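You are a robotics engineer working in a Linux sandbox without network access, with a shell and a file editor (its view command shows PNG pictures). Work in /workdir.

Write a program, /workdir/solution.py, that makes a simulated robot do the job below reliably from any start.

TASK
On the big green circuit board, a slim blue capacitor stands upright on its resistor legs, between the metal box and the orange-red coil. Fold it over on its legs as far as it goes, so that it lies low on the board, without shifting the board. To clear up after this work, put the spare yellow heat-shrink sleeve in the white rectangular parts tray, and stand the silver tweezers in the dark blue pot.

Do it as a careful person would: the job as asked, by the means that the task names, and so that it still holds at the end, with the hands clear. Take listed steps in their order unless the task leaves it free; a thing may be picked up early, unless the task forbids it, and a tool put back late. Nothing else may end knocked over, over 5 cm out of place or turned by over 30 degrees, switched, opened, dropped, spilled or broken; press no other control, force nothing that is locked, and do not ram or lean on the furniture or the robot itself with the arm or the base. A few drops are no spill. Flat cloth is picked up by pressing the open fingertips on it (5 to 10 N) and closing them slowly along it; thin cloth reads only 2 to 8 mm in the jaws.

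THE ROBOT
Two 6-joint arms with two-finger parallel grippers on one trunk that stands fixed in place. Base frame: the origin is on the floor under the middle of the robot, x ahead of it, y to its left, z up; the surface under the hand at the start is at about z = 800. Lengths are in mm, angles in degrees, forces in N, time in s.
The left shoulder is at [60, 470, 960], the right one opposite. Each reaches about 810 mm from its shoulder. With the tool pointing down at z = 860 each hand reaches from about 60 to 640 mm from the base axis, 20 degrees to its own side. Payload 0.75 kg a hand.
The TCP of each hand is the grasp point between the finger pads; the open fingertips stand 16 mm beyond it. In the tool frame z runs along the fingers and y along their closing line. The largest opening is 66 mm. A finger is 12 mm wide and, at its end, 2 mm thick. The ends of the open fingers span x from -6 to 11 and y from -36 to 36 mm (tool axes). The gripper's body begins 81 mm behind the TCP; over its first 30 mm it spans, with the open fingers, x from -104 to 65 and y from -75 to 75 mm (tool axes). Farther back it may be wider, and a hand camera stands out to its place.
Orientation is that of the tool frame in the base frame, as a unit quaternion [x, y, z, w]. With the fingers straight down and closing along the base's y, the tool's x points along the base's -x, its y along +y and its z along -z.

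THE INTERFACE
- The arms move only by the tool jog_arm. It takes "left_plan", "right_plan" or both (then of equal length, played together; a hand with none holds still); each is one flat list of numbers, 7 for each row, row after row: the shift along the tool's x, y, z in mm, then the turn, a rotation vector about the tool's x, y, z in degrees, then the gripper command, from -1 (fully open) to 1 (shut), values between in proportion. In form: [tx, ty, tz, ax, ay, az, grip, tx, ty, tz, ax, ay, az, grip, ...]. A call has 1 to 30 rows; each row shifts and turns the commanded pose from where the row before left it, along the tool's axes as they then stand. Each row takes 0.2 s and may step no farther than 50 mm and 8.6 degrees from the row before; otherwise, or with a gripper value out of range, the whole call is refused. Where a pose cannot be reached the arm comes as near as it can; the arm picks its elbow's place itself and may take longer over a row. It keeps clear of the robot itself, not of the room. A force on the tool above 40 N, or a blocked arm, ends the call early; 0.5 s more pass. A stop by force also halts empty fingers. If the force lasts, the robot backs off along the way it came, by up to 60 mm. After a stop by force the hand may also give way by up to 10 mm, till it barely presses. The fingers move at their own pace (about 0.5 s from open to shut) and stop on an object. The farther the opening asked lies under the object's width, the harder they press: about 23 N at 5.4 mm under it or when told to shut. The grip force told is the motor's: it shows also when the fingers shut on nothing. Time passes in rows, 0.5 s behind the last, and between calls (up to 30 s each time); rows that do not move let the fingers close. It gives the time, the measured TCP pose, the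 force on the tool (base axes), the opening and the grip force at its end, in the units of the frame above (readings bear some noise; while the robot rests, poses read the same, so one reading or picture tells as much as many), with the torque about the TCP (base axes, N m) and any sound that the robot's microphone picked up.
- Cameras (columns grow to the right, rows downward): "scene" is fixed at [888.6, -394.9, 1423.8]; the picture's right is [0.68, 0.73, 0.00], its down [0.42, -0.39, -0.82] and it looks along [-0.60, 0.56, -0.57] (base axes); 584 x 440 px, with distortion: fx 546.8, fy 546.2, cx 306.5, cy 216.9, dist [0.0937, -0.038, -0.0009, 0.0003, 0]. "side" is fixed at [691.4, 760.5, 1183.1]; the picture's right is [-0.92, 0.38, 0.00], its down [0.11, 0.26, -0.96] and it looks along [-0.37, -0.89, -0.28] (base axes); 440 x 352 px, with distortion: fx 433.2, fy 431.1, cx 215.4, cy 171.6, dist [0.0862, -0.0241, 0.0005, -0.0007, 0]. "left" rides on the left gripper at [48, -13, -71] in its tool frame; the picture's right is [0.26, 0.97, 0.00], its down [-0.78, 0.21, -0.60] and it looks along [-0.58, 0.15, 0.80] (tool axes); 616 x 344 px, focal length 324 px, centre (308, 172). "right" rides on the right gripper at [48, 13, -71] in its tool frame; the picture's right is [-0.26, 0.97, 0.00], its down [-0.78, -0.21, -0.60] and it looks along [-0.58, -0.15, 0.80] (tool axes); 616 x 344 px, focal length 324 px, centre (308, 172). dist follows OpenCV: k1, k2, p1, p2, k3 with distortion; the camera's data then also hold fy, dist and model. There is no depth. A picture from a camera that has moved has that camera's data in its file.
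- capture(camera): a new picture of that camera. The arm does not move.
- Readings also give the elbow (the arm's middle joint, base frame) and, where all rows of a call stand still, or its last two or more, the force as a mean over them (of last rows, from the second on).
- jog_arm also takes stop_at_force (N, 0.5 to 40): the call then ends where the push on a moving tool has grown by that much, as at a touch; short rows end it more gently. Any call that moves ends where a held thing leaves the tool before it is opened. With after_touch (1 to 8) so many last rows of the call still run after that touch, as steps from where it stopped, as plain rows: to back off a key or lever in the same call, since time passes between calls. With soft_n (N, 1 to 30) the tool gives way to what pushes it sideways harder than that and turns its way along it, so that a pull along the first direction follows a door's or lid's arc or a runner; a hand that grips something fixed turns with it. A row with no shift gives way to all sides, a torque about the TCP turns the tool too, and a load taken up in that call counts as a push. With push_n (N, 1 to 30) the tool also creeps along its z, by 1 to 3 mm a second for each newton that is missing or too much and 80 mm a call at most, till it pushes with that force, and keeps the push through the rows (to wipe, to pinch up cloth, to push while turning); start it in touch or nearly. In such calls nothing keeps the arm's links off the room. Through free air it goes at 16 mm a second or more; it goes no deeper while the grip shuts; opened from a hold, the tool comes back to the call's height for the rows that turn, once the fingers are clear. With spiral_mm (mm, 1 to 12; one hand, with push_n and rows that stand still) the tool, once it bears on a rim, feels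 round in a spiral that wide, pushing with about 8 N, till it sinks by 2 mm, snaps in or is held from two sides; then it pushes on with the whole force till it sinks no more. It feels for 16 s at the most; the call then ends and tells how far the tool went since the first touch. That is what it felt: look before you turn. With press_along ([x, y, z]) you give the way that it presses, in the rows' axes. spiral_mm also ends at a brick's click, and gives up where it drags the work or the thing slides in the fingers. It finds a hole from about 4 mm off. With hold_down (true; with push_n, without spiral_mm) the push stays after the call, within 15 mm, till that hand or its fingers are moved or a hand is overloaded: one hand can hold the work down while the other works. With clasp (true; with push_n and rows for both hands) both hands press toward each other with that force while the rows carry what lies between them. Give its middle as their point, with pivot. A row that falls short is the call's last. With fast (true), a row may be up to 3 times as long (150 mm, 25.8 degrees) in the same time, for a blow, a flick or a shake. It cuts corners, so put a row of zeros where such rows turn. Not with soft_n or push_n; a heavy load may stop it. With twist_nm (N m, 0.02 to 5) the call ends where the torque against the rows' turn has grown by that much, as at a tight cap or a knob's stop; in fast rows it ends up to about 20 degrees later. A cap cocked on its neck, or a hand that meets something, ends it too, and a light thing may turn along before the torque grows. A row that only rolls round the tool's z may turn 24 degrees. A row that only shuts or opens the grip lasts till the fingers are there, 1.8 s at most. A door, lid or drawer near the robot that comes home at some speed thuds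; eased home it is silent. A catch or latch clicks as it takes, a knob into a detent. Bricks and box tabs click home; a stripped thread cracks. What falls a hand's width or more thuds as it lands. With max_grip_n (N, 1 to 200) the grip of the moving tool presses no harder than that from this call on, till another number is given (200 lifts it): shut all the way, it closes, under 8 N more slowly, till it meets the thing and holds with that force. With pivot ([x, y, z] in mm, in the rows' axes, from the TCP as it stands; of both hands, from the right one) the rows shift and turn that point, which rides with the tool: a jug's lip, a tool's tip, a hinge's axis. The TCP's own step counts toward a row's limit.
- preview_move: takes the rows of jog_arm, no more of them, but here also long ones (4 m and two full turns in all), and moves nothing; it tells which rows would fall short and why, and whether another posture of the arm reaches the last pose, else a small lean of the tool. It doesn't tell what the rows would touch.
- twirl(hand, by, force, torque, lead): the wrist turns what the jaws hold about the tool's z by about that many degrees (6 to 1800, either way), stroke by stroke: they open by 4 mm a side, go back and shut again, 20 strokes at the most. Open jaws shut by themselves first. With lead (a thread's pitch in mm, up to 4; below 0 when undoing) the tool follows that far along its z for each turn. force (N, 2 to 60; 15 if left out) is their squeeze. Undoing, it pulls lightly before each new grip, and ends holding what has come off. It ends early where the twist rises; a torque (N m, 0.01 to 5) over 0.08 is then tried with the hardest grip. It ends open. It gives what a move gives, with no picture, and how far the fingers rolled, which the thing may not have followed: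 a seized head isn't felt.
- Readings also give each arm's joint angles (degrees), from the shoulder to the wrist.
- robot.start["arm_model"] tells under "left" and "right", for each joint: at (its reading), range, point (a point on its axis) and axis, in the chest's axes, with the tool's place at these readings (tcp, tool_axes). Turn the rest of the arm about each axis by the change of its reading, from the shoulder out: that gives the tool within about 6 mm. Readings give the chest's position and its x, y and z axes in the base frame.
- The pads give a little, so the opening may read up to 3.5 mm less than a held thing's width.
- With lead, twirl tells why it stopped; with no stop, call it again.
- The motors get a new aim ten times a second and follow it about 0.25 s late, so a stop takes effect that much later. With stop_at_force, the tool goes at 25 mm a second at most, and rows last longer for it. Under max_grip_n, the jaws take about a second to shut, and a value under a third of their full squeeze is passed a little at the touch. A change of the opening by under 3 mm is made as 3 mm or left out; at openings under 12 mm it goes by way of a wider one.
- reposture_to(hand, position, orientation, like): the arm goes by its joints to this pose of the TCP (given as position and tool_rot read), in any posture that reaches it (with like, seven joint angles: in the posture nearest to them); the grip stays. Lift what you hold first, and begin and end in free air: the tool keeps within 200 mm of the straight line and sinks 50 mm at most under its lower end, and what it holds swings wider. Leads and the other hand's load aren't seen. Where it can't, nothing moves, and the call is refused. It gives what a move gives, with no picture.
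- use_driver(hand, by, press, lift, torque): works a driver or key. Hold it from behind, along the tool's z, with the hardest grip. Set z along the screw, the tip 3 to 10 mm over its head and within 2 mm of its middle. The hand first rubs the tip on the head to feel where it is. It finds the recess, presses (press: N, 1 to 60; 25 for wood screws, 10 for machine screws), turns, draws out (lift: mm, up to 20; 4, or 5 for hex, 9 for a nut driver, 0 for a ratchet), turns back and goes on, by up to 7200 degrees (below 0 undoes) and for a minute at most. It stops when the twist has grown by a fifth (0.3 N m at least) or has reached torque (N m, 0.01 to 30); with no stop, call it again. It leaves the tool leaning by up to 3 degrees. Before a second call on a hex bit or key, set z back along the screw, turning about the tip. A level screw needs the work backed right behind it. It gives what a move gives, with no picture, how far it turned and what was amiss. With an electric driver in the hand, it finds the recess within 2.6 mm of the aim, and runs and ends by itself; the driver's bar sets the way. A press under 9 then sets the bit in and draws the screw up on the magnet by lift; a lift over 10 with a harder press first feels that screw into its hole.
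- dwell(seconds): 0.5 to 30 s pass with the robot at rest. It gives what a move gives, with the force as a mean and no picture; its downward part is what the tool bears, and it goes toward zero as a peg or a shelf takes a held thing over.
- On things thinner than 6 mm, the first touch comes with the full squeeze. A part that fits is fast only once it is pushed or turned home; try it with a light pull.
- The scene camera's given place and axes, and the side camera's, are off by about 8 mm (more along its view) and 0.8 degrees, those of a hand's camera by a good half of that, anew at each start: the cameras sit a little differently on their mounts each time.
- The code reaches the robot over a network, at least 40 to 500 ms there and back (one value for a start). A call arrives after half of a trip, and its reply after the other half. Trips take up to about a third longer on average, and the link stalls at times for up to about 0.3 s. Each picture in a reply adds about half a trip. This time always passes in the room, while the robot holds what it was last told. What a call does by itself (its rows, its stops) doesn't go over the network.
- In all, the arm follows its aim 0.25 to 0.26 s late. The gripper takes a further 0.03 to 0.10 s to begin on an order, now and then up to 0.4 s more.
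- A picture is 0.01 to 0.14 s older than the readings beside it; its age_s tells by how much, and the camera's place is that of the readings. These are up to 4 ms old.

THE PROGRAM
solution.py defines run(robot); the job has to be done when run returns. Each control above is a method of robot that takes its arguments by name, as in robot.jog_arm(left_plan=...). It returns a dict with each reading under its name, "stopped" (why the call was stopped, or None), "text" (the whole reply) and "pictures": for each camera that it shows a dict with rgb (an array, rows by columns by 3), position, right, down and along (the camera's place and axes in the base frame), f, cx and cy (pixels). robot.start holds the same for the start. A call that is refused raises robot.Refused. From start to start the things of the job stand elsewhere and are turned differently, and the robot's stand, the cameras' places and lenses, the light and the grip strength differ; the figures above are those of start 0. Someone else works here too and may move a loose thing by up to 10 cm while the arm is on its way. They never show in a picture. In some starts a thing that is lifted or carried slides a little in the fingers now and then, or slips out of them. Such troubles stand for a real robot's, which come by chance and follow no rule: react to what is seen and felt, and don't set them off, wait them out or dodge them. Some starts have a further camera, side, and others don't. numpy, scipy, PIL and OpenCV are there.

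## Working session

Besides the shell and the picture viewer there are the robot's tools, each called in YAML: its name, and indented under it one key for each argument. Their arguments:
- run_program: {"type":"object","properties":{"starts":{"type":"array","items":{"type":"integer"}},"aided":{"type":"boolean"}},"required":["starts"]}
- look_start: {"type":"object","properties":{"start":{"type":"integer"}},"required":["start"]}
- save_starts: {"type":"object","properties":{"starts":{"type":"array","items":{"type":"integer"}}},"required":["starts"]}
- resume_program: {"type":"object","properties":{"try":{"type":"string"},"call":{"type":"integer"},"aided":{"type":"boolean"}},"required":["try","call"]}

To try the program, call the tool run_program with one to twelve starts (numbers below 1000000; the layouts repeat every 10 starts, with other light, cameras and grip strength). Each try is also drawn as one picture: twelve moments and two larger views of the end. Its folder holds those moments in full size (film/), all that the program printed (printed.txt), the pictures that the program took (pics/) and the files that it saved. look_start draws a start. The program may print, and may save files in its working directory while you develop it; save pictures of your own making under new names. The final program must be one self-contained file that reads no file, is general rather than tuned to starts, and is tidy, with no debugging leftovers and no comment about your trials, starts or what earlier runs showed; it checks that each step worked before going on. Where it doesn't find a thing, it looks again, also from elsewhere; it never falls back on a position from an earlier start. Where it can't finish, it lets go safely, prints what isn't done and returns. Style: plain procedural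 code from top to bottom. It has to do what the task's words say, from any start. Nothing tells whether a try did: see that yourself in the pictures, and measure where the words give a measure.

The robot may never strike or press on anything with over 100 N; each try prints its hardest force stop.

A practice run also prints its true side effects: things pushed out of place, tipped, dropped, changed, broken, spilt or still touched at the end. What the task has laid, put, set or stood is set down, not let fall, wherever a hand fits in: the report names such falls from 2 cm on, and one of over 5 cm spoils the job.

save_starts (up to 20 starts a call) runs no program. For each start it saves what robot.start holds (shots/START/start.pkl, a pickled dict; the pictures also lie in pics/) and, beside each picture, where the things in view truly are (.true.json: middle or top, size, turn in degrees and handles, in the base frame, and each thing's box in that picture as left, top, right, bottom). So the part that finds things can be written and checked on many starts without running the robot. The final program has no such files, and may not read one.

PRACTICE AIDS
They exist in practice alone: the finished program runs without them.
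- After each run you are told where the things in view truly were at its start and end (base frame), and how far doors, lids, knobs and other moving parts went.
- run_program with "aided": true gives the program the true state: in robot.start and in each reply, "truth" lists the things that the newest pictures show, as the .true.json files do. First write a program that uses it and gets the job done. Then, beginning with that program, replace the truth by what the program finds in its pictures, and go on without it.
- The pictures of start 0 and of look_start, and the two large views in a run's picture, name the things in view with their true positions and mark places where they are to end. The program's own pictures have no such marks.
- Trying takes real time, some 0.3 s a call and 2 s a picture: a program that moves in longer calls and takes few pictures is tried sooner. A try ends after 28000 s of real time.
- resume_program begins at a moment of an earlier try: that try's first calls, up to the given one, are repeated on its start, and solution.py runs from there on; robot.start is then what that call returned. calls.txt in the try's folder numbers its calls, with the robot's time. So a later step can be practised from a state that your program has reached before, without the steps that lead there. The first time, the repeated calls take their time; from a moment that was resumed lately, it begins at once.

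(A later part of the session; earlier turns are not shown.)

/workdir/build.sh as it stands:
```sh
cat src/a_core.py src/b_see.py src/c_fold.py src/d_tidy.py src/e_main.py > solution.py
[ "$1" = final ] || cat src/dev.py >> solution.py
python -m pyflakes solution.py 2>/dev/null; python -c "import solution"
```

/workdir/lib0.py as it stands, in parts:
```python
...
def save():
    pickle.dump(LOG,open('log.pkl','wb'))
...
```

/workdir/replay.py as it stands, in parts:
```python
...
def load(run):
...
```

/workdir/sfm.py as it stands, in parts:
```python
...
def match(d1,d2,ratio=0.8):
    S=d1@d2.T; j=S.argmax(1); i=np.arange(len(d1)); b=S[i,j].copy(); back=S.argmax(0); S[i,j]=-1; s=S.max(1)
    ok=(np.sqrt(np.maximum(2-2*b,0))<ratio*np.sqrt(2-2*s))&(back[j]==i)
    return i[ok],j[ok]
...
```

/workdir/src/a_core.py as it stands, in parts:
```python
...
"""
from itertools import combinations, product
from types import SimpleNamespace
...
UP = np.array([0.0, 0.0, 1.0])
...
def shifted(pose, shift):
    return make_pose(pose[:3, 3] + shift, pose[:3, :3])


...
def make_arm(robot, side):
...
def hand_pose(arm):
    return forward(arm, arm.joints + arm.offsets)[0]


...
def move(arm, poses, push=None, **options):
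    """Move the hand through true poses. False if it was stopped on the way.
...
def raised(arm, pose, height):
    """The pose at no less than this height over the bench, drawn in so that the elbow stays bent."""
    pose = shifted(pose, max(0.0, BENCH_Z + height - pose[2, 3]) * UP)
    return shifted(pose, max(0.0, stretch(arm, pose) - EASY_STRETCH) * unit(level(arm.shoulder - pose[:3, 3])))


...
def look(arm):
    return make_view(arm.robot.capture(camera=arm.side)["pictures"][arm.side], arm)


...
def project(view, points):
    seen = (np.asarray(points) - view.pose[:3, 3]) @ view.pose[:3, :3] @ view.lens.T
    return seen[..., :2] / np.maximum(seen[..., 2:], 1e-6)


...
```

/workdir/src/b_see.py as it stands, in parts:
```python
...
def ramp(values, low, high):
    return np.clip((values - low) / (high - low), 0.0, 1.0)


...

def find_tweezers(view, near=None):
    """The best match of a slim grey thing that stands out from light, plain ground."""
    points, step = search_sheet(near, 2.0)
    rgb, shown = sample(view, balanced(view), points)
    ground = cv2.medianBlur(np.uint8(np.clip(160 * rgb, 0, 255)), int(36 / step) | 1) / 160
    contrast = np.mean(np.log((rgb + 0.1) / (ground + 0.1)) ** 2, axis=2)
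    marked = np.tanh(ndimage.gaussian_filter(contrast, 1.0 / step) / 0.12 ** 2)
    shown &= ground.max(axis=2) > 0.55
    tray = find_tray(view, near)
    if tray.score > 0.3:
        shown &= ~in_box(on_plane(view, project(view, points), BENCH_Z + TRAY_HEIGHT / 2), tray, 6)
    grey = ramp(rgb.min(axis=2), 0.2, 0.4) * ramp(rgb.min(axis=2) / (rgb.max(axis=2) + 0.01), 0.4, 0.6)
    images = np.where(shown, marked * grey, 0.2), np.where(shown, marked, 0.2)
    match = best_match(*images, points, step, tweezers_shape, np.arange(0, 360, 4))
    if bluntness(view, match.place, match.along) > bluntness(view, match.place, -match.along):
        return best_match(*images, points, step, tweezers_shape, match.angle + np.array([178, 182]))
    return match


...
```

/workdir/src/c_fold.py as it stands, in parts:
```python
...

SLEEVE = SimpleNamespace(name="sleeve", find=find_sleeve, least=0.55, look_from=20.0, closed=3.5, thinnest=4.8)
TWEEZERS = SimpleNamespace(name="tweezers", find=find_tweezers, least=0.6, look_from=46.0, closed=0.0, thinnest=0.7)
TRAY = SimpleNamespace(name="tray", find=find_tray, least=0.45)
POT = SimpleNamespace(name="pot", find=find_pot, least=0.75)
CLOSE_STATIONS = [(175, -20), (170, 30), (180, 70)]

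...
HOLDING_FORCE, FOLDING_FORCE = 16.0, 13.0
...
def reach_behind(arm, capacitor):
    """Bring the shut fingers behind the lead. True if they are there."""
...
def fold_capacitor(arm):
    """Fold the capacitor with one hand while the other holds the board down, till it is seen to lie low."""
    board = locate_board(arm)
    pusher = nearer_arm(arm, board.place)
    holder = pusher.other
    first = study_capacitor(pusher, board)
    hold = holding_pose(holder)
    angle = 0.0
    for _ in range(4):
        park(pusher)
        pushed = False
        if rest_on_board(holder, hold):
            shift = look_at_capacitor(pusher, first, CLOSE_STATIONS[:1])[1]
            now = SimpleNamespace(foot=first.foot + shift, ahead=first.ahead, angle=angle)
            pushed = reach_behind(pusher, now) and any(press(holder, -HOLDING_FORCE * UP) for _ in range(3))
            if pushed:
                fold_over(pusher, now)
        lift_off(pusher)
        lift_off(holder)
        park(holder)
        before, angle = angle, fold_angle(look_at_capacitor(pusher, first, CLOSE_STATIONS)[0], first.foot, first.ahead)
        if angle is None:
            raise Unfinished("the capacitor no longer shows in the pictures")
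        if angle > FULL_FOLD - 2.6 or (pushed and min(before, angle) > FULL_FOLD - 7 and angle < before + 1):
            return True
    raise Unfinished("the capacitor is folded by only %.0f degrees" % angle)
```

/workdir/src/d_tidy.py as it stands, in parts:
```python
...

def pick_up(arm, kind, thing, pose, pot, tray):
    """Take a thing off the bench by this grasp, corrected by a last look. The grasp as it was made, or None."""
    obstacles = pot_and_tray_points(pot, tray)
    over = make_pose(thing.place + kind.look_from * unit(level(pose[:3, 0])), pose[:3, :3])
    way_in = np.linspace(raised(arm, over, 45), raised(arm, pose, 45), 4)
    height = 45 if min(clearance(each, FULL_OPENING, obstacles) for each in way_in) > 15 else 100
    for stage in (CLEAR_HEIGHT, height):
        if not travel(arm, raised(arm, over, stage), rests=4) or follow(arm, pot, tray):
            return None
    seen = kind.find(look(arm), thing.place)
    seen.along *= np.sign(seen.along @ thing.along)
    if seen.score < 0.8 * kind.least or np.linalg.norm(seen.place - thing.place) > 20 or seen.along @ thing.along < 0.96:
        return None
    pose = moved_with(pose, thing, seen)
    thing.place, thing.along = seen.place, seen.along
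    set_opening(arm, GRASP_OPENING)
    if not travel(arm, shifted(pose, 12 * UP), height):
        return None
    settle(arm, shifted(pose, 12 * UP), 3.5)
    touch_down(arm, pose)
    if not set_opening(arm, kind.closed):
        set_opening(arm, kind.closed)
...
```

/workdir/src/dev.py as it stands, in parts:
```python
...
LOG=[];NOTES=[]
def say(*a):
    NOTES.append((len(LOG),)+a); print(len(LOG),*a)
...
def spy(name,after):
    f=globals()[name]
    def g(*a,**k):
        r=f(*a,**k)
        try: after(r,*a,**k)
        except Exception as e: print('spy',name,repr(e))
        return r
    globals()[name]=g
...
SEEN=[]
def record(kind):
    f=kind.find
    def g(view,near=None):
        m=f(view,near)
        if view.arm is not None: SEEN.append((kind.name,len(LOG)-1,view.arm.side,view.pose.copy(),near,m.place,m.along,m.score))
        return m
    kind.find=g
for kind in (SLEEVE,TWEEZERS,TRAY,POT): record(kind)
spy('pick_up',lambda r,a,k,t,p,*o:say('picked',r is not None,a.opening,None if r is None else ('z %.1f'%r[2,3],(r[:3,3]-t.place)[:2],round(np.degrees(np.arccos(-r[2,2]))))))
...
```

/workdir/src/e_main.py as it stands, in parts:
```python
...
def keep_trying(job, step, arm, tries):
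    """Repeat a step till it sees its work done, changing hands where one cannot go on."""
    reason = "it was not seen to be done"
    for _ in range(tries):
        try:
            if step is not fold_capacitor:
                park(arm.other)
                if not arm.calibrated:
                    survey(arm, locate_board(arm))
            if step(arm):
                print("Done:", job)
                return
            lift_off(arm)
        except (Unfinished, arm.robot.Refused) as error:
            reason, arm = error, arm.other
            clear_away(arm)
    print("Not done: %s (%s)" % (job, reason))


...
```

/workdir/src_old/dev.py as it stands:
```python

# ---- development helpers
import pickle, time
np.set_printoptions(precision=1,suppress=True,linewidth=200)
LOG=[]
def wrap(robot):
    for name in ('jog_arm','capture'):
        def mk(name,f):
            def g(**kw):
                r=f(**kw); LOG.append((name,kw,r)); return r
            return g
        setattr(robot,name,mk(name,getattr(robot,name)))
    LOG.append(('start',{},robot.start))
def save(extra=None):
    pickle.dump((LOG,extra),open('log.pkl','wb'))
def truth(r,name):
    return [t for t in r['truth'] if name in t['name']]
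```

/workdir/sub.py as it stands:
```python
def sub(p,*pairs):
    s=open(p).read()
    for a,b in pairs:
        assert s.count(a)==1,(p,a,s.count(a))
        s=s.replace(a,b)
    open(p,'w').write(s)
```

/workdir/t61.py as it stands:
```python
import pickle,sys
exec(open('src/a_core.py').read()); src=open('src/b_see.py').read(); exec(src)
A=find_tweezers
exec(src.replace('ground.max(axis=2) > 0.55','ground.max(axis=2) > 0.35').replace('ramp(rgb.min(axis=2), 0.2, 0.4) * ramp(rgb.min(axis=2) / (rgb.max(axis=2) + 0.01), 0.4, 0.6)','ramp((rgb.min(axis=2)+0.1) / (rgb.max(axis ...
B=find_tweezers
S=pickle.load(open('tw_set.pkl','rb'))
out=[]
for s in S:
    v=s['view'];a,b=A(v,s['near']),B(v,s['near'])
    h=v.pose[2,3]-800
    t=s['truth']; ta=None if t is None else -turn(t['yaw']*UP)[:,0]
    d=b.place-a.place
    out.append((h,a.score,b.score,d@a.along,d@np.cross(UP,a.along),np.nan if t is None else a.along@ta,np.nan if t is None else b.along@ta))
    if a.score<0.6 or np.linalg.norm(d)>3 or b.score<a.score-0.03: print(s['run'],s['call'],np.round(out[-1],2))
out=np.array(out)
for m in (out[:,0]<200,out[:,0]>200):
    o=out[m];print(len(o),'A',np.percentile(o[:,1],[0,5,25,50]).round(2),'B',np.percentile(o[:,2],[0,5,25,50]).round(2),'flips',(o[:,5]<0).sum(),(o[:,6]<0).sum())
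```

```bash
cat /tmp/bash_jobs.1000/9e211107ddf3/stdout /tmp/bash_jobs.1000/9e211107ddf3/stderr
```

```text
030_start10 68 [237.46   0.52   0.7   84.34 -91.17  -1.     0.98]
030_start10 74 [238.2    0.57   0.57   0.     0.     1.     1.  ]
030_start10 76 [237.32   0.52   0.66  97.78 -91.65  -1.    -0.98]
030_start10 82 [237.34   0.59   0.59   0.     0.    -1.    -1.  ]
030_start10 84 [235.72   0.53   0.71  92.42 -88.57  -1.     0.98]
030_start10 90 [237.8   0.6   0.6   0.    0.   -1.   -1. ]
030_start10 92 [236.79   0.53   0.67  90.24 -86.51  -1.     0.98]
030_start10 102 [236.25   0.59   0.59   0.     0.     1.     1.  ]
030_start10 104 [237.16   0.55   0.7   85.35 -88.77  -1.     0.98]
030_start15 209 [137.28   0.78   0.85 -76.   -80.    -0.29   1.  ]
030_start21 44 [ 2.354e+02  3.000e-01  3.200e-01  8.014e+01  1.075e+02  1.000e+00
 -1.800e-01]
036_start12 251 [131.     0.5    0.74  -0.75   0.66   1.     1.  ]
043_start16 129 [ 1.4101e+02  5.5000e-01  8.0000e-01 -3.1600e+00  1.3000e-01  1.0000e+00
  1.0000e+00]
043_start18 128 [154.95   0.59   0.84   0.     0.     1.     1.  ]
044_start12 191 [130.61   0.54   0.76   0.     0.     1.     1.  ]
047_32 222 [139.2    0.46   0.78  -2.23   0.2     nan    nan]
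047_32 243 [137.9    0.43   0.77   2.23  -0.18    nan    nan]
047_32 257 [138.3    0.44   0.77   0.     0.      nan    nan]
73 A [0.43 0.52 0.72 0.77] B [0.65 0.72 0.79 0.82] flips 3 2
98 A [0.3  0.54 0.68 0.79] B [0.32 0.6  0.71 0.83] flips 17 14

real	11m15.473s
user	11m12.826s
sys	0m1.339s
```

```bash
cd /workdir && cat > t62.py <<'EOF'
import pickle,sys
from PIL import Image
exec(open('t61.py').read().split("S=pickle")[0])
S=pickle.load(open('tw_set.pkl','rb'));ims=[]
for s in S:
    if (s['run'],s['call']) in [('030_start10',68),('030_start15',209)]:
        v=s['view'];im=v.rgb.copy()
        for f,c in ((A,(255,0,0)),(B,(0,200,0))):
            m=f(v,s['near']);p=project(v,[m.place-60*m.along,m.place+60*m.along]).round().astype(int)
            cv2.line(im,tuple(p[0]+4),tuple(p[1]+4),c,1);cv2.circle(im,tuple(p[1]),3,c)
        print(s['truth']['centre'],s['near']);ims.append(im)
Image.fromarray(np.hstack(ims)).save('v/a.png')
EOF
python t62.py
```

```text
[416.0, 2.0, 801.0] [419.63619538   8.97504002 802.        ]
[310.0, 27.0, 805.0] [313.33917293  24.68205599 802.        ]
```

View /workdir/v/a.png

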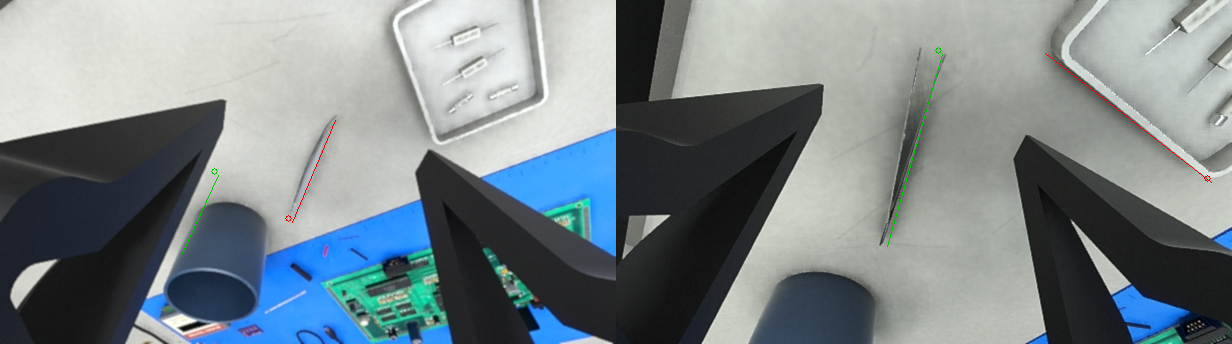

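```bash
cd /workdir && python - <<'EOF'
from sub import sub
sub('src/b_see.py',
('''def find_tweezers(view, near=None):
    """The best match of a slim grey thing that stands out from light, plain ground."""
''','''def find_tweezers(view, near=None, shaded=False):
    """The best match of a slim grey thing on light, plain ground. Shaded by the hand, both may be much darker."""
'''),
('''    shown &= ground.max(axis=2) > 0.55
''','''    shown &= ground.max(axis=2) > (0.35 if shaded else 0.55)
'''),
('''    grey = ramp(rgb.min(axis=2), 0.2, 0.4) * ramp(rgb.min(axis=2) / (rgb.max(axis=2) + 0.01), 0.4, 0.6)
''','''    least, most = rgb.min(axis=2), rgb.max(axis=2)
    grey = ramp((least + 0.1) / (most + 0.1), 0.47, 0.66) * (1.0 if shaded else ramp(least, 0.2, 0.4))
'''))
sub('src/c_fold.py',
('''SLEEVE = SimpleNamespace(name="sleeve", find=find_sleeve, least=0.55, look_from=20.0, closed=3.5, thinnest=4.8)
TWEEZERS = SimpleNamespace(name="tweezers", find=find_tweezers, least=0.6, look_from=46.0, closed=0.0, thinnest=0.7)
''','''SLEEVE = SimpleNamespace(name="sleeve", find=find_sleeve, least=0.55,
                         find_under_hand=find_sleeve, look_from=20.0, closed=3.5, thinnest=4.8)
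TWEEZERS = SimpleNamespace(name="tweezers", find=find_tweezers, least=0.6,
                           find_under_hand=partial(find_tweezers, shaded=True), look_from=46.0, closed=0.0, thinnest=0.7)
'''.replace("shaded=True), look_from=46.0, closed=0.0, thinnest=0.7)","shaded=True),\n                           look_from=46.0, closed=0.0, thinnest=0.7)").replace("least=0.6,\n                           find_under_hand","least=0.6,\n                           find_under_hand")))
sub('src/a_core.py',('from itertools import','from functools import partial\nfrom itertools import'))
sub('src/d_tidy.py',
('''def pick_up(arm, kind, thing, pose, pot, tray):
''','''def last_look(arm, kind, thing):
    """The thing as seen from right over it, or else from higher up. None if it no longer lies where it did."""
    for rise in (0, 40):
        if rise and not move(arm, [shifted(hand_pose(arm), rise * UP)], rests=4):
            break
        seen = kind.find_under_hand(look(arm), thing.place)
        seen.along *= np.sign(seen.along @ thing.along)
        same = np.linalg.norm(seen.place - thing.place) < 20 and seen.along @ thing.along > 0.96
        if same and seen.score > 0.8 * kind.least:
            return seen
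    return None


def pick_up(arm, kind, thing, pose, pot, tray):
'''),
('''    seen = kind.find(look(arm), thing.place)
    seen.along *= np.sign(seen.along @ thing.along)
    if seen.score < 0.8 * kind.least or np.linalg.norm(seen.place - thing.place) > 20 or seen.along @ thing.along < 0.96:
        return None
''','''    seen = last_look(arm, kind, thing)
    if seen is None:
        return None
'''),
('''move(arm, [shifted(hand_pose(arm), rise * UP)], rests=4)''','''move(arm, [raised(arm, shifted(hand_pose(arm), rise * UP), 0)], rests=4)'''))
sub('src/e_main.py',
('''    reason = "it was not seen to be done"
    for _ in range(tries):
        try:
''','''    for _ in range(tries):
        reason = "it was not seen to be done"
        try:
'''))
sub('src/dev.py',
('''def record(kind):
    f=kind.find
''','''def record(kind,attr='find'):
    f=getattr(kind,attr)
'''),
('''m.place,m.along,m.score))''','''m.place.copy(),m.along.copy(),m.score))'''),
('''    kind.find=g
''','''    setattr(kind,attr,g)
for kind in (SLEEVE,TWEEZERS): record(kind,'find_under_hand')
spy('last_look',lambda r,a,k,t:say('last',k.name,r and round(r.score,2)))
'''))
EOF
grep -n -A6 '^SLEEVE = ' src/c_fold.py; sh build.sh
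```

```text
5:SLEEVE = SimpleNamespace(name="sleeve", find=find_sleeve, least=0.55,
6-                         find_under_hand=find_sleeve, look_from=20.0, closed=3.5, thinnest=4.8)
7-TWEEZERS = SimpleNamespace(name="tweezers", find=find_tweezers, least=0.6,
8-                           find_under_hand=partial(find_tweezers, shaded=True),
9-                           look_from=46.0, closed=0.0, thinnest=0.7)
10-TRAY = SimpleNamespace(name="tray", find=find_tray, least=0.45)
11-POT = SimpleNamespace(name="pot", find=find_pot, least=0.75)
```

run_program:
  starts: [32]
  aided: true

```text
start 32: the program ran to its end; ended at 413 s after 188 calls; force stops 0; side effects: none; picture: runs/048_start32/film.png
truly, at the start (base frame, mm): upright blue capacitor middle [663.0, 111.0, 824.0], turned to -0.0 degrees (shut 0.0, open 68.0); wide heat-shrink sleeve middle [410.0, 220.0, 803.0], turned -90.0 degrees; white parts tray top [380.0, 100.0, 803.0], turned -90.0 degrees; curved tweezers middle [403.0, -45.0, 801.0], turned 18.0 degrees; tool pot middle [406.0, -245.0, 840.0], turned -177.0 degrees; tweezers leaf middle [404.0, -45.0, 805.0], turned to 5.0 degrees (shut 5.0, open 0.0); cement resistor middle [362.0, 100.0, 806.0], turned -96.0 degrees; cement resistor middle [386.0, 100.0, 806.0], turned -82.0 degrees; white parts tray middle [380.0, 100.0, 807.0], turned -90.0 degrees; one-amp ceramic fuse middle [416.0, 116.0, 806.0], turned -90.0 degrees; two-amp ceramic fuse middle [410.0, 86.0, 806.0], turned -70.0 degrees; wide heat-shrink sleeve middle [534.0, -122.0, 805.0], turned -80.0 degrees; thin heat-shrink sleeve middle [538.0, -52.0, 803.0], turned -70.0 degrees; solid-core audio wire middle [580.0, -172.0, 803.0], turned -90.0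 degrees; processor chip middle [599.0, -42.0, 811.0], turned -90.0 degrees; test cartridge middle [546.0, -290.0, 809.0], turned -90.0 degrees
truly, at the end (base frame, mm): upright blue capacitor middle [680.0, 110.0, 813.0], turned to 68.0 degrees (shut 0.0, open 68.0); wide heat-shrink sleeve middle [343.0, 84.0, 806.0], turned -172.0 degrees; white parts tray top [377.0, 99.0, 803.0], turned -90.0 degrees; curved tweezers middle [410.0, -241.0, 849.0], turned 31.0 degrees; tool pot middle [406.0, -245.0, 840.0], turned -177.0 degrees; tweezers leaf middle [413.0, -244.0, 848.0], turned to 5.0 degrees (shut 5.0, open 0.0); iron cord middle [599.0, -450.0, 806.0]; test cartridge middle [546.0, -291.0, 809.0], turned -90.0 degrees; block battery middle [593.0, -616.0, 808.0], turned 105.0 degrees; flux brush middle [559.0, 345.0, 807.0], turned -28.0 degrees; red test lead middle [546.0, -738.0, 806.0]; wand cable middle [648.0, 539.0, 807.0]; solvent dish middle [650.0, 385.0, 815.0], turned -90.0 degrees; soldering iron middle [722.0, -470.0, 840.0], turned -90.0 degrees; block battery middle [668.0, -585.0, 808.0], turned 80.0 degrees; video upgrade board middle [618.0, -251.0, 804.0], turned -90.0 degrees
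truly, parts that move: upright blue capacitor turns from 0 (shut) to 68 (open) degrees: -0 at the start, -0 to 68 on the way, 68 at the end; tweezers leaf turns from 5 (shut) to 0 (open) degrees: 5 at the start, 4.5 to 5 on the way, 5 at the end; phase trimmer wheel turns from -130 (shut) to 130 (open) degrees: -0 at the start, -0 to -0 on the way, -0 at the end; hue trimmer wheel turns from -130 (shut) to 130 (open) degrees: -0 at the start, -0 to -0 on the way, -0 at the end; channel switch slides from 0 (shut) to 5 (open) mm: 0 at the start, 0 to 0 on the way, 0 at the end; board power switch slides from 0 (shut) to 6 (open) mm: 0 at the start, 0 to 0.1 on the way, 0.1 at the end; reset button slides from 0 (shut) to 2 (open) mm: -0 at the start, -0 to -0 on the way, -0 at the end
62 angle 68.0 (68.0, [663.0, 106.0])
Done: fold the capacitor over
81 last sleeve 0.75
90 picked True 6.4 ('z 799.0', array([-0. ,  1.8]), 0)
Done: put the sleeve in the tray
118 unfinished the left hand is badly placed for the tweezers and the pot
129 handier namespace(place=array([384., -44., 802.]), along=array([-0.9,  0.4,  0. ]), length=121.0, width=10.0)
134 last tweezers 0.85
144 picked True 8.7 ('z 799.0', array([9.2, 3.5]), 0)
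166 last tweezers 0.8
173 picked True 8.4 ('z 802.2', array([ 9.7, -3.6]), 30)
180 before radial 28 lateral 1 z 864.0 tilt 80 [804.0, 924.0] hand 52 [139.  -3. -20.  -5.]
183 opened radial 6 lateral 1 z 849.0 tilt 92 [798.0, 899.0] hand 52 [139.  -3. -20.  -5.]
188 in pot True [410.0, -241.0, 849.0]
Done: stand the tweezers in the pot
```

```bash
cd /workdir && sed -n 40,90p runs/047_start32/calls.txt | tr '\n' ';'; echo; sed -n 40,64p runs/048_start32/calls.txt | tr '\n' ';'; echo; ls runs/047_start32/film; python - <<'EOF'
import numpy as np
from PIL import Image
d='runs/047_start32/pics/'
ims=[np.array(Image.open(d+n).convert('RGB'))[60:300,150:470] for n in ('016_left.png','052_left.png','076_left.png','081_left.png')]
Image.fromarray(np.hstack(ims)).save('v/a.png')
EOF
```

```text
40 93.4 s jog_arm;41 93.5 s capture;42 97.1 s jog_arm;43 98.7 s jog_arm;44 105.4 s jog_arm;45 106.7 s jog_arm;46 108.5 s jog_arm;47 110.4 s jog_arm;48 112.8 s jog_arm;49 115.2 s jog_arm;50 119.7 s jog_arm;51 126.4 s jog_arm;52 127.7 s jog_arm;53 129.8 s jog_arm;54 132.7 s jog_arm;55 134.4 s jog_arm;56 139.8 s jog_arm;57 143.6 s jog_arm;58 143.7 s capture;59 147.7 s jog_arm;60 147.9 s capture;61 151.5 s jog_arm;62 151.6 s capture;63 158.3 s jog_arm;64 164.8 s jog_arm;65 166.4 s jog_arm;66 168.9 s jog_arm;67 169.1 s capture;68 171.0 s jog_arm;69 173.1 s jog_arm;70 178.8 s jog_arm;71 178.9 s capture;72 182.3 s jog_arm;73 184.2 s jog_arm;74 190.8 s jog_arm;75 191.9 s jog_arm;76 193.8 s jog_arm;77 195.4 s jog_arm;78 197.5 s jog_arm;79 201.8 s jog_arm;80 208.5 s jog_arm;81 209.7 s jog_arm;82 211.8 s jog_arm;83 214.7 s jog_arm;84 216.3 s jog_arm;85 221.8 s jog_arm;86 225.8 s jog_arm;87 225.9 s capture;88 229.9 s jog_arm;89 230.0 s capture;90 233.7 s jog_arm;
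40 92.0 s jog_arm;41 92.1 s capture;42 95.7 s jog_arm;43 97.3 s jog_arm;44 104.0 s jog_arm;45 105.3 s jog_arm;46 107.1 s jog_arm;47 108.8 s jog_arm;48 110.8 s jog_arm;49 115.2 s jog_arm;50 121.9 s jog_arm;51 122.9 s jog_arm;52 125.0 s jog_arm;53 127.8 s jog_arm;54 129.5 s jog_arm;55 135.4 s jog_arm;56 139.1 s jog_arm;57 139.2 s capture;58 143.4 s jog_arm;59 143.6 s capture;60 147.2 s jog_arm;61 147.3 s capture;62 154.0 s jog_arm;63 154.1 s capture;64 154.3 s capture;
00_0s.png
01_105s.png
02_265s.png
03_432s.png
04_511s.png
05_596s.png
06_651s.png
07_701s.png
08_735s.png
09_775s.png
10_825s.png
11_857s.png
```

View /workdir/v/a.png

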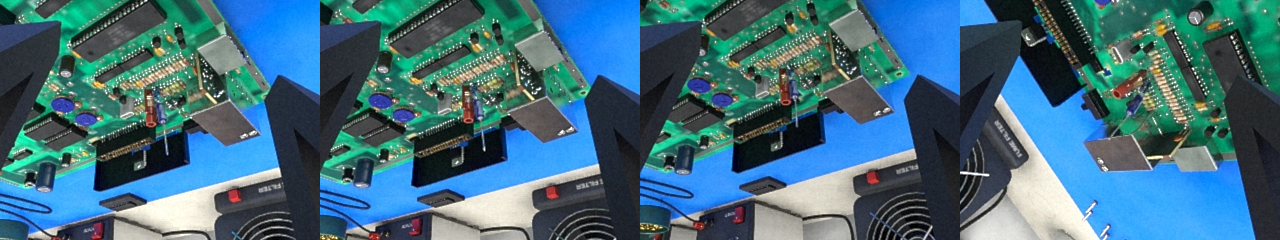

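```bash
cd /workdir && cat > solution.py <<'EOF'
def run(robot):
    r=robot.start
    print({k:r[k] for k in r if k.startswith('left_')}, r['stopped'])
    p=robot.capture(camera='left')
    print([(t['name'],t['centre'],t.get('now')) for t in p['truth'] if 'upright' in t['name']])
EOF
python - <<'EOF'
import pickle
L,N=pickle.load(open('/workdir/runs/048_start32/log.pkl','rb'))
for i in range(44,52):
    r=L[i][2]; print(i,list(L[i][1])[:1],r['left_position'],r['left_contact_force'],r['left_joint angles'])
EOF
```

```text
44 ['left_plan'] [624.7, 114.6, 879.3] [-25.9, 16.7, 0.4] [33.5, 58.3, 0.0, 32.8, -4.7, 65.1, -76.6]
45 ['left_plan'] [632.1, 113.0, 875.9] [6.9, -4.5, 5.6] [33.3, 58.9, 0.0, 32.8, -5.4, 62.6, -76.7]
46 ['left_plan'] [637.8, 114.8, 866.5] [5.2, -5.2, 5.9] [33.1, 59.4, 0.0, 34.0, -5.8, 59.8, -76.2]
47 ['left_plan'] [644.3, 115.1, 863.1] [5.2, -3.3, 4.7] [33.0, 59.9, 0.0, 34.2, -7.1, 57.7, -76.0]
48 ['right_plan'] [644.0, 115.3, 862.0] [3.1, -3.2, 4.3] [33.0, 60.0, 0.0, 34.2, -7.1, 57.6, -76.0]
49 ['left_plan'] [682.0, 110.2, 829.0] [21.0, -15.3, 14.3] [33.1, 64.2, 0.0, 37.2, -17.7, 39.4, -51.1]
50 ['left_plan'] [665.1, 118.0, 899.8] [5.6, -2.2, 4.4] [33.3, 51.9, 0.0, 48.2, -17.8, 39.4, -51.0]
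51 ['left_plan'] [661.5, 120.7, 889.7] [3.9, -2.9, 4.2] [33.3, 51.9, 0.0, 49.6, -18.0, 39.3, -50.7]
```

resume_program:
  try: "runs/047_start32"
  call: 48
  aided: true

```text
start 32: the program ran to its end; ended at 113 s after 1 calls; force stops 1, the hardest at 40 N; side effects: main board is still touched; picture: runs/049_start32/film.png
truly, at the start (base frame, mm): upright blue capacitor middle [663.0, 111.0, 824.0], turned to -0.0 degrees (shut 0.0, open 68.0); wide heat-shrink sleeve middle [410.0, 220.0, 803.0], turned -90.0 degrees; white parts tray top [380.0, 100.0, 803.0], turned -90.0 degrees; curved tweezers middle [403.0, -45.0, 801.0], turned 18.0 degrees; tool pot middle [406.0, -245.0, 840.0], turned -177.0 degrees; tweezers leaf middle [404.0, -45.0, 805.0], turned to 5.0 degrees (shut 5.0, open 0.0); cement resistor middle [362.0, 100.0, 806.0], turned -96.0 degrees; cement resistor middle [386.0, 100.0, 806.0], turned -82.0 degrees; white parts tray middle [380.0, 100.0, 807.0], turned -90.0 degrees; one-amp ceramic fuse middle [416.0, 116.0, 806.0], turned -90.0 degrees; two-amp ceramic fuse middle [410.0, 86.0, 806.0], turned -70.0 degrees; wide heat-shrink sleeve middle [534.0, -122.0, 805.0], turned -80.0 degrees; thin heat-shrink sleeve middle [538.0, -52.0, 803.0], turned -70.0 degrees; solid-core audio wire middle [580.0, -172.0, 803.0], turned -90.0 degrees; processor chip middle [599.0, -42.0, 811.0], turned -90.0 degrees; test cartridge middle [546.0, -290.0, 809.0], turned -90.0 degrees
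truly, at the end (base frame, mm): upright blue capacitor middle [663.0, 111.0, 824.0], turned to 0.0 degrees (shut 0.0, open 68.0); wide heat-shrink sleeve middle [410.0, 220.0, 803.0], turned -90.0 degrees; white parts tray top [380.0, 100.0, 803.0], turned -90.0 degrees; curved tweezers middle [403.0, -45.0, 801.0], turned 18.0 degrees; tool pot middle [406.0, -245.0, 840.0], turned -177.0 degrees; processor chip middle [599.0, -42.0, 811.0], turned -90.0 degrees; thin heat-shrink sleeve middle [538.0, -52.0, 803.0], turned -70.0 degrees; board power switch middle [612.0, -94.0, 816.0], slid to 0.0 (shut 0.0, open 6.0); video chip middle [609.0, 122.0, 811.0], turned -90.0 degrees; wide heat-shrink sleeve middle [534.0, -122.0, 805.0], turned -80.0 degrees; phase trimmer wheel middle [636.0, 49.0, 810.0], turned to 0.0 degrees (shut -130.0, open 130.0); hue trimmer wheel middle [658.0, 49.0, 810.0], turned to 0.0 degrees (shut -130.0, open 130.0); console circuit board middle [643.0, 29.0, 819.0], turned -90.0 degrees; reset button middle [649.0, -94.0, 814.0], slid to -0.0 (shut 0.0, open 2.0); bus buffer chip middle [629.0, 19.0, 811.0], turned -90.0 degrees; channel switch middle [726.0, 110.0, 810.0], slid to 0.0 (shut 0.0, open 5.0)
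truly, parts that move: upright blue capacitor turns from 0 (shut) to 68 (open) degrees: -0 at the start, -0 to -0 on the way, 0 at the end; tweezers leaf turns from 5 (shut) to 0 (open) degrees: 5 at the start, 5 to 5 on the way, 5 at the end; phase trimmer wheel turns from -130 (shut) to 130 (open) degrees: -0 at the start, -0 to -0 on the way, 0 at the end; hue trimmer wheel turns from -130 (shut) to 130 (open) degrees: -0 at the start, -0 to -0 on the way, 0 at the end; channel switch slides from 0 (shut) to 5 (open) mm: 0 at the start, 0 to 0 on the way, 0 at the end; board power switch slides from 0 (shut) to 6 (open) mm: 0 at the start, 0 to 0 on the way, 0 at the end; reset button slides from 0 (shut) to 2 (open) mm: -0 at the start, -0 to -0 on the way, -0 at the end
{'left_position': [642.0, 115.6, 859.1], 'left_tool_rot': [0.801, 0.548, 0.137, 0.2], 'left_contact_force': [17.6, -12.5, 2.0], 'left_mean force': [-1.77, 1.12, 3.06], 'left_moment': [0.32, 0.31, 0.04], 'left_opening': 0.0, 'left_grasp_force': 16.6, 'left_joint angles': [32.9, 60.3, 0.0, 33.8, -6.4, 58.6, -76.3], 'left_elbow': [303.0, 312.0, 1056.9]} stopped in row 7 (right hand): the force on the tool passed its limit at 40 N (the readings are from after the stop); the commanded pose is now the measured one
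[('upright blue capacitor', [663.0, 111.0, 824.0], 0.0)]
```

```bash
cd /workdir && python - <<'EOF'
from sub import sub
sub('src/c_fold.py',
('''            pushed = reach_behind(pusher, now) and any(press(holder, -HOLDING_FORCE * UP) for _ in range(3))
''','''            pushed = any(reach_behind(pusher, now) and press(holder, -HOLDING_FORCE * UP) for _ in range(3))
'''),
('''SLEEVE = SimpleNamespace(name="sleeve", find=find_sleeve, least=0.55,
                         find_under_hand=find_sleeve, look_from=20.0, closed=3.5, thinnest=4.8)
TWEEZERS = SimpleNamespace(name="tweezers", find=find_tweezers, least=0.6,
                           find_under_hand=partial(find_tweezers, shaded=True),
                           look_from=46.0, closed=0.0, thinnest=0.7)
''','''# Each kind of thing has its finder and the least score of a true match. One that is picked up also has: where
# the hand stands for a last look, the opening asked to hold it, and the opening under which it is not held.
SLEEVE = SimpleNamespace(name="sleeve", find=find_sleeve, find_under_hand=find_sleeve,
                         least=0.55, look_from=20.0, closed=3.5, thinnest=4.8)
TWEEZERS = SimpleNamespace(name="tweezers", find=find_tweezers, find_under_hand=partial(find_tweezers, shaded=True),
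                           least=0.6, look_from=46.0, closed=0.0, thinnest=0.7)
'''))
EOF
sh build.sh && cat >> solution.py <<'EOF'
_press=press;NP=[0]
def press(arm,force,*a,**k):
    NP[0]+=1
    r=_press(arm,force*(1.8 if NP[0]==1 else 1),*a,**k); say('press',r,hand_pose(arm)[:3,3],LOG[-1][2][arm.side+'_contact_force']); return r
def job(robot):
    left, right = make_arm(robot, "left"), make_arm(robot, "right")
    left.other, right.other = right, left
    left.seen = right.seen = {}
    keep_trying("fold the capacitor over", fold_capacitor, left, 5)
    say([(t['centre'],t['yaw']) for k in (0,len(LOG)-1) for t in LOG[k][2]['truth'] if 'console circuit' in t['name']])
EOF
```

```text
(no output)
```

run_program:
  starts: [32,16]
  aided: true

```text
start 32: the program ran to its end; ended at 170 s after 68 calls; force stops 1, the hardest at 40 N; side effects: none; picture: runs/050_start32/film.png
truly, at the start (base frame, mm): upright blue capacitor middle [663.0, 111.0, 824.0], turned to -0.0 degrees (shut 0.0, open 68.0); wide heat-shrink sleeve middle [410.0, 220.0, 803.0], turned -90.0 degrees; white parts tray top [380.0, 100.0, 803.0], turned -90.0 degrees; curved tweezers middle [403.0, -45.0, 801.0], turned 18.0 degrees; tool pot middle [406.0, -245.0, 840.0], turned -177.0 degrees; tweezers leaf middle [404.0, -45.0, 805.0], turned to 5.0 degrees (shut 5.0, open 0.0); cement resistor middle [362.0, 100.0, 806.0], turned -96.0 degrees; cement resistor middle [386.0, 100.0, 806.0], turned -82.0 degrees; white parts tray middle [380.0, 100.0, 807.0], turned -90.0 degrees; one-amp ceramic fuse middle [416.0, 116.0, 806.0], turned -90.0 degrees; two-amp ceramic fuse middle [410.0, 86.0, 806.0], turned -70.0 degrees; wide heat-shrink sleeve middle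 [534.0, -122.0, 805.0], turned -80.0 degrees; thin heat-shrink sleeve middle [538.0, -52.0, 803.0], turned -70.0 degrees; solid-core audio wire middle [580.0, -172.0, 803.0], turned -90.0 degrees; processor chip middle [599.0, -42.0, 811.0], turned -90.0 degrees; test cartridge middle [546.0, -290.0, 809.0], turned -90.0 degrees
truly, at the end (base frame, mm): upright blue capacitor middle [679.0, 110.0, 813.0], turned to 68.0 degrees (shut 0.0, open 68.0); wide heat-shrink sleeve middle [410.0, 220.0, 803.0], turned -90.0 degrees; white parts tray top [380.0, 100.0, 803.0], turned -90.0 degrees; curved tweezers middle [403.0, -45.0, 801.0], turned 18.0 degrees; tool pot middle [406.0, -245.0, 840.0], turned -177.0 degrees; video chip middle [608.0, 121.0, 811.0], turned -90.0 degrees; phase trimmer wheel middle [635.0, 49.0, 810.0], turned to -0.0 degrees (shut -130.0, open 130.0); console circuit board middle [642.0, 28.0, 819.0], turned -90.0 degrees; hue trimmer wheel middle [657.0, 48.0, 810.0], turned to -0.0 degrees (shut -130.0, open 130.0); bus buffer chip middle [628.0, 19.0, 811.0], turned -90.0 degrees; ram two memory chip middle [648.0, 15.0, 811.0], turned -90.0 degrees; ram one memory chip middle [668.0, 14.0, 811.0], turned -90.0 degrees; processor chip middle [599.0, -43.0, 811.0], turned -90.0 degrees; channel switch middle [725.0, 109.0, 810.0], slid to 0.1 (shut 0.0, open 5.0); blue bench mat middle [675.0, -30.0, 801.0], turned -90.0 degrees; thin heat-shrink sleeve middle [538.0, -52.0, 803.0], turned -70.0 degrees
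truly, parts that move: upright blue capacitor turns from 0 (shut) to 68 (open) degrees: -0 at the start, -0 to 68 on the way, 68 at the end; tweezers leaf turns from 5 (shut) to 0 (open) degrees: 5 at the start, 5 to 5 on the way, 5 at the end; phase trimmer wheel turns from -130 (shut) to 130 (open) degrees: -0 at the start, -0 to -0 on the way, -0 at the end; hue trimmer wheel turns from -130 (shut) to 130 (open) degrees: -0 at the start, -0 to -0 on the way, -0 at the end; channel switch slides from 0 (shut) to 5 (open) mm: 0 at the start, 0 to 0.1 on the way, 0.1 at the end; board power switch slides from 0 (shut) to 6 (open) mm: 0 at the start, 0 to 0.1 on the way, 0.1 at the end; reset button slides from 0 (shut) to 2 (open) mm: -0 at the start, -0 to -0 on the way, -0 at the end
49 STOP right stopped in row 10 (right hand): the force on the tool passed its limit
49 press False [555.1 -43.8 808.4] [7.3, 7.2, 1.9]
56 press True [553.8 -45.2 807.5] [3.3, 1.6, 15.0]
69 angle 67.5 (68.0, [662.0, 106.0])
Done: fold the capacitor over
69 [([642.0, 28.0, 819.0], -90.0)]

start 16: the program ran to its end; ended at 177 s after 65 calls; force stops 1, the hardest at 40 N; side effects: none; picture: runs/050_start16/film.png
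truly, at the start (base frame, mm): upright blue capacitor middle [663.0, 161.0, 824.0], turned to -0.0 degrees (shut 0.0, open 68.0); wide heat-shrink sleeve middle [410.0, 270.0, 803.0], turned -90.0 degrees; white parts tray top [380.0, 150.0, 803.0], turned -90.0 degrees; curved tweezers middle [347.0, -11.0, 801.0], turned -104.0 degrees; tool pot middle [388.0, -204.0, 840.0], turned 53.0 degrees; tweezers leaf middle [347.0, -11.0, 805.0], turned to 5.0 degrees (shut 5.0, open 0.0); cement resistor middle [362.0, 150.0, 806.0], turned -96.0 degrees; cement resistor middle [386.0, 150.0, 806.0], turned -82.0 degrees; white parts tray middle [380.0, 150.0, 807.0], turned -90.0 degrees; two-amp ceramic fuse middle [410.0, 136.0, 806.0], turned -70.0 degrees; one-amp ceramic fuse middle [416.0, 166.0, 806.0], turned -90.0 degrees; wide heat-shrink sleeve middle [534.0, -72.0, 805.0], turned -80.0 degrees; thin heat-shrink sleeve middle [538.0, -2.0, 803.0], turned -70.0 degrees; solid-core audio wire middle [580.0, -122.0, 803.0], turned -90.0 degrees; processor chip middle [600.0, 8.0, 811.0], turned -90.0 degrees; board power switch middle [612.0, -44.0, 816.0], slid to 0.0 (shut 0.0, open 6.0)
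truly, at the end (base frame, mm): upright blue capacitor middle [680.0, 161.0, 813.0], turned to 68.0 degrees (shut 0.0, open 68.0); wide heat-shrink sleeve middle [410.0, 270.0, 803.0], turned -90.0 degrees; white parts tray top [380.0, 150.0, 803.0], turned -90.0 degrees; curved tweezers middle [347.0, -11.0, 801.0], turned -104.0 degrees; tool pot middle [388.0, -204.0, 840.0], turned 53.0 degrees; video chip middle [608.0, 172.0, 811.0], turned -90.0 degrees; phase trimmer wheel middle [635.0, 99.0, 810.0], turned to -0.0 degrees (shut -130.0, open 130.0); bus buffer chip middle [628.0, 69.0, 811.0], turned -90.0 degrees; console circuit board middle [642.0, 78.0, 819.0], turned -90.0 degrees; hue trimmer wheel middle [657.0, 99.0, 810.0], turned to -0.0 degrees (shut -130.0, open 130.0); ram two memory chip middle [648.0, 65.0, 811.0], turned -90.0 degrees; ram one memory chip middle [668.0, 64.0, 811.0], turned -90.0 degrees; processor chip middle [598.0, 8.0, 811.0], turned -90.0 degrees; channel switch middle [726.0, 159.0, 810.0], slid to 0.1 (shut 0.0, open 5.0); blue bench mat middle [675.0, 20.0, 801.0], turned -90.0 degrees; thin heat-shrink sleeve middle [538.0, -2.0, 803.0], turned -70.0 degrees
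truly, parts that move: upright blue capacitor turns from 0 (shut) to 68 (open) degrees: -0 at the start, -0 to 68 on the way, 68 at the end; tweezers leaf turns from 5 (shut) to 0 (open) degrees: 5 at the start, 5 to 5 on the way, 5 at the end; board power switch slides from 0 (shut) to 6 (open) mm: 0 at the start, 0 to 0.1 on the way, 0 at the end; phase trimmer wheel turns from -130 (shut) to 130 (open) degrees: -0 at the start, -0 to -0 on the way, -0 at the end; hue trimmer wheel turns from -130 (shut) to 130 (open) degrees: -0 at the start, -0 to -0 on the way, -0 at the end; channel switch slides from 0 (shut) to 5 (open) mm: 0 at the start, 0 to 0.1 on the way, 0.1 at the end; reset button slides from 0 (shut) to 2 (open) mm: -0 at the start, -0 to -0 on the way, -0 at the end
48 STOP right stopped in row 11 (right hand): the force on the tool passed its limit
48 press False [586.  -15.  808.3] [-10.3, -9.0, 1.2]
54 press True [582.4 -14.1 807.6] [-0.4, -1.0, 15.5]
66 angle 69.0 (68.0, [663.0, 157.0])
Done: fold the capacitor over
66 [([642.0, 78.0, 819.0], -90.0)]
```

```bash
cd /workdir && sh build.sh final && awk 'length>120{print FILENAME": "FNR": "length}' solution.py; cp -r src src_bak_047fix; tail -5 solution.py
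```

```text
    left.seen = right.seen = {}
    keep_trying("fold the capacitor over", fold_capacitor, left, 5)
    keep_trying("put the sleeve in the tray", put_sleeve_in_tray, left, 9)
    keep_trying("stand the tweezers in the pot", stand_tweezers_in_pot, left, 12)
    clear_away(left)
```

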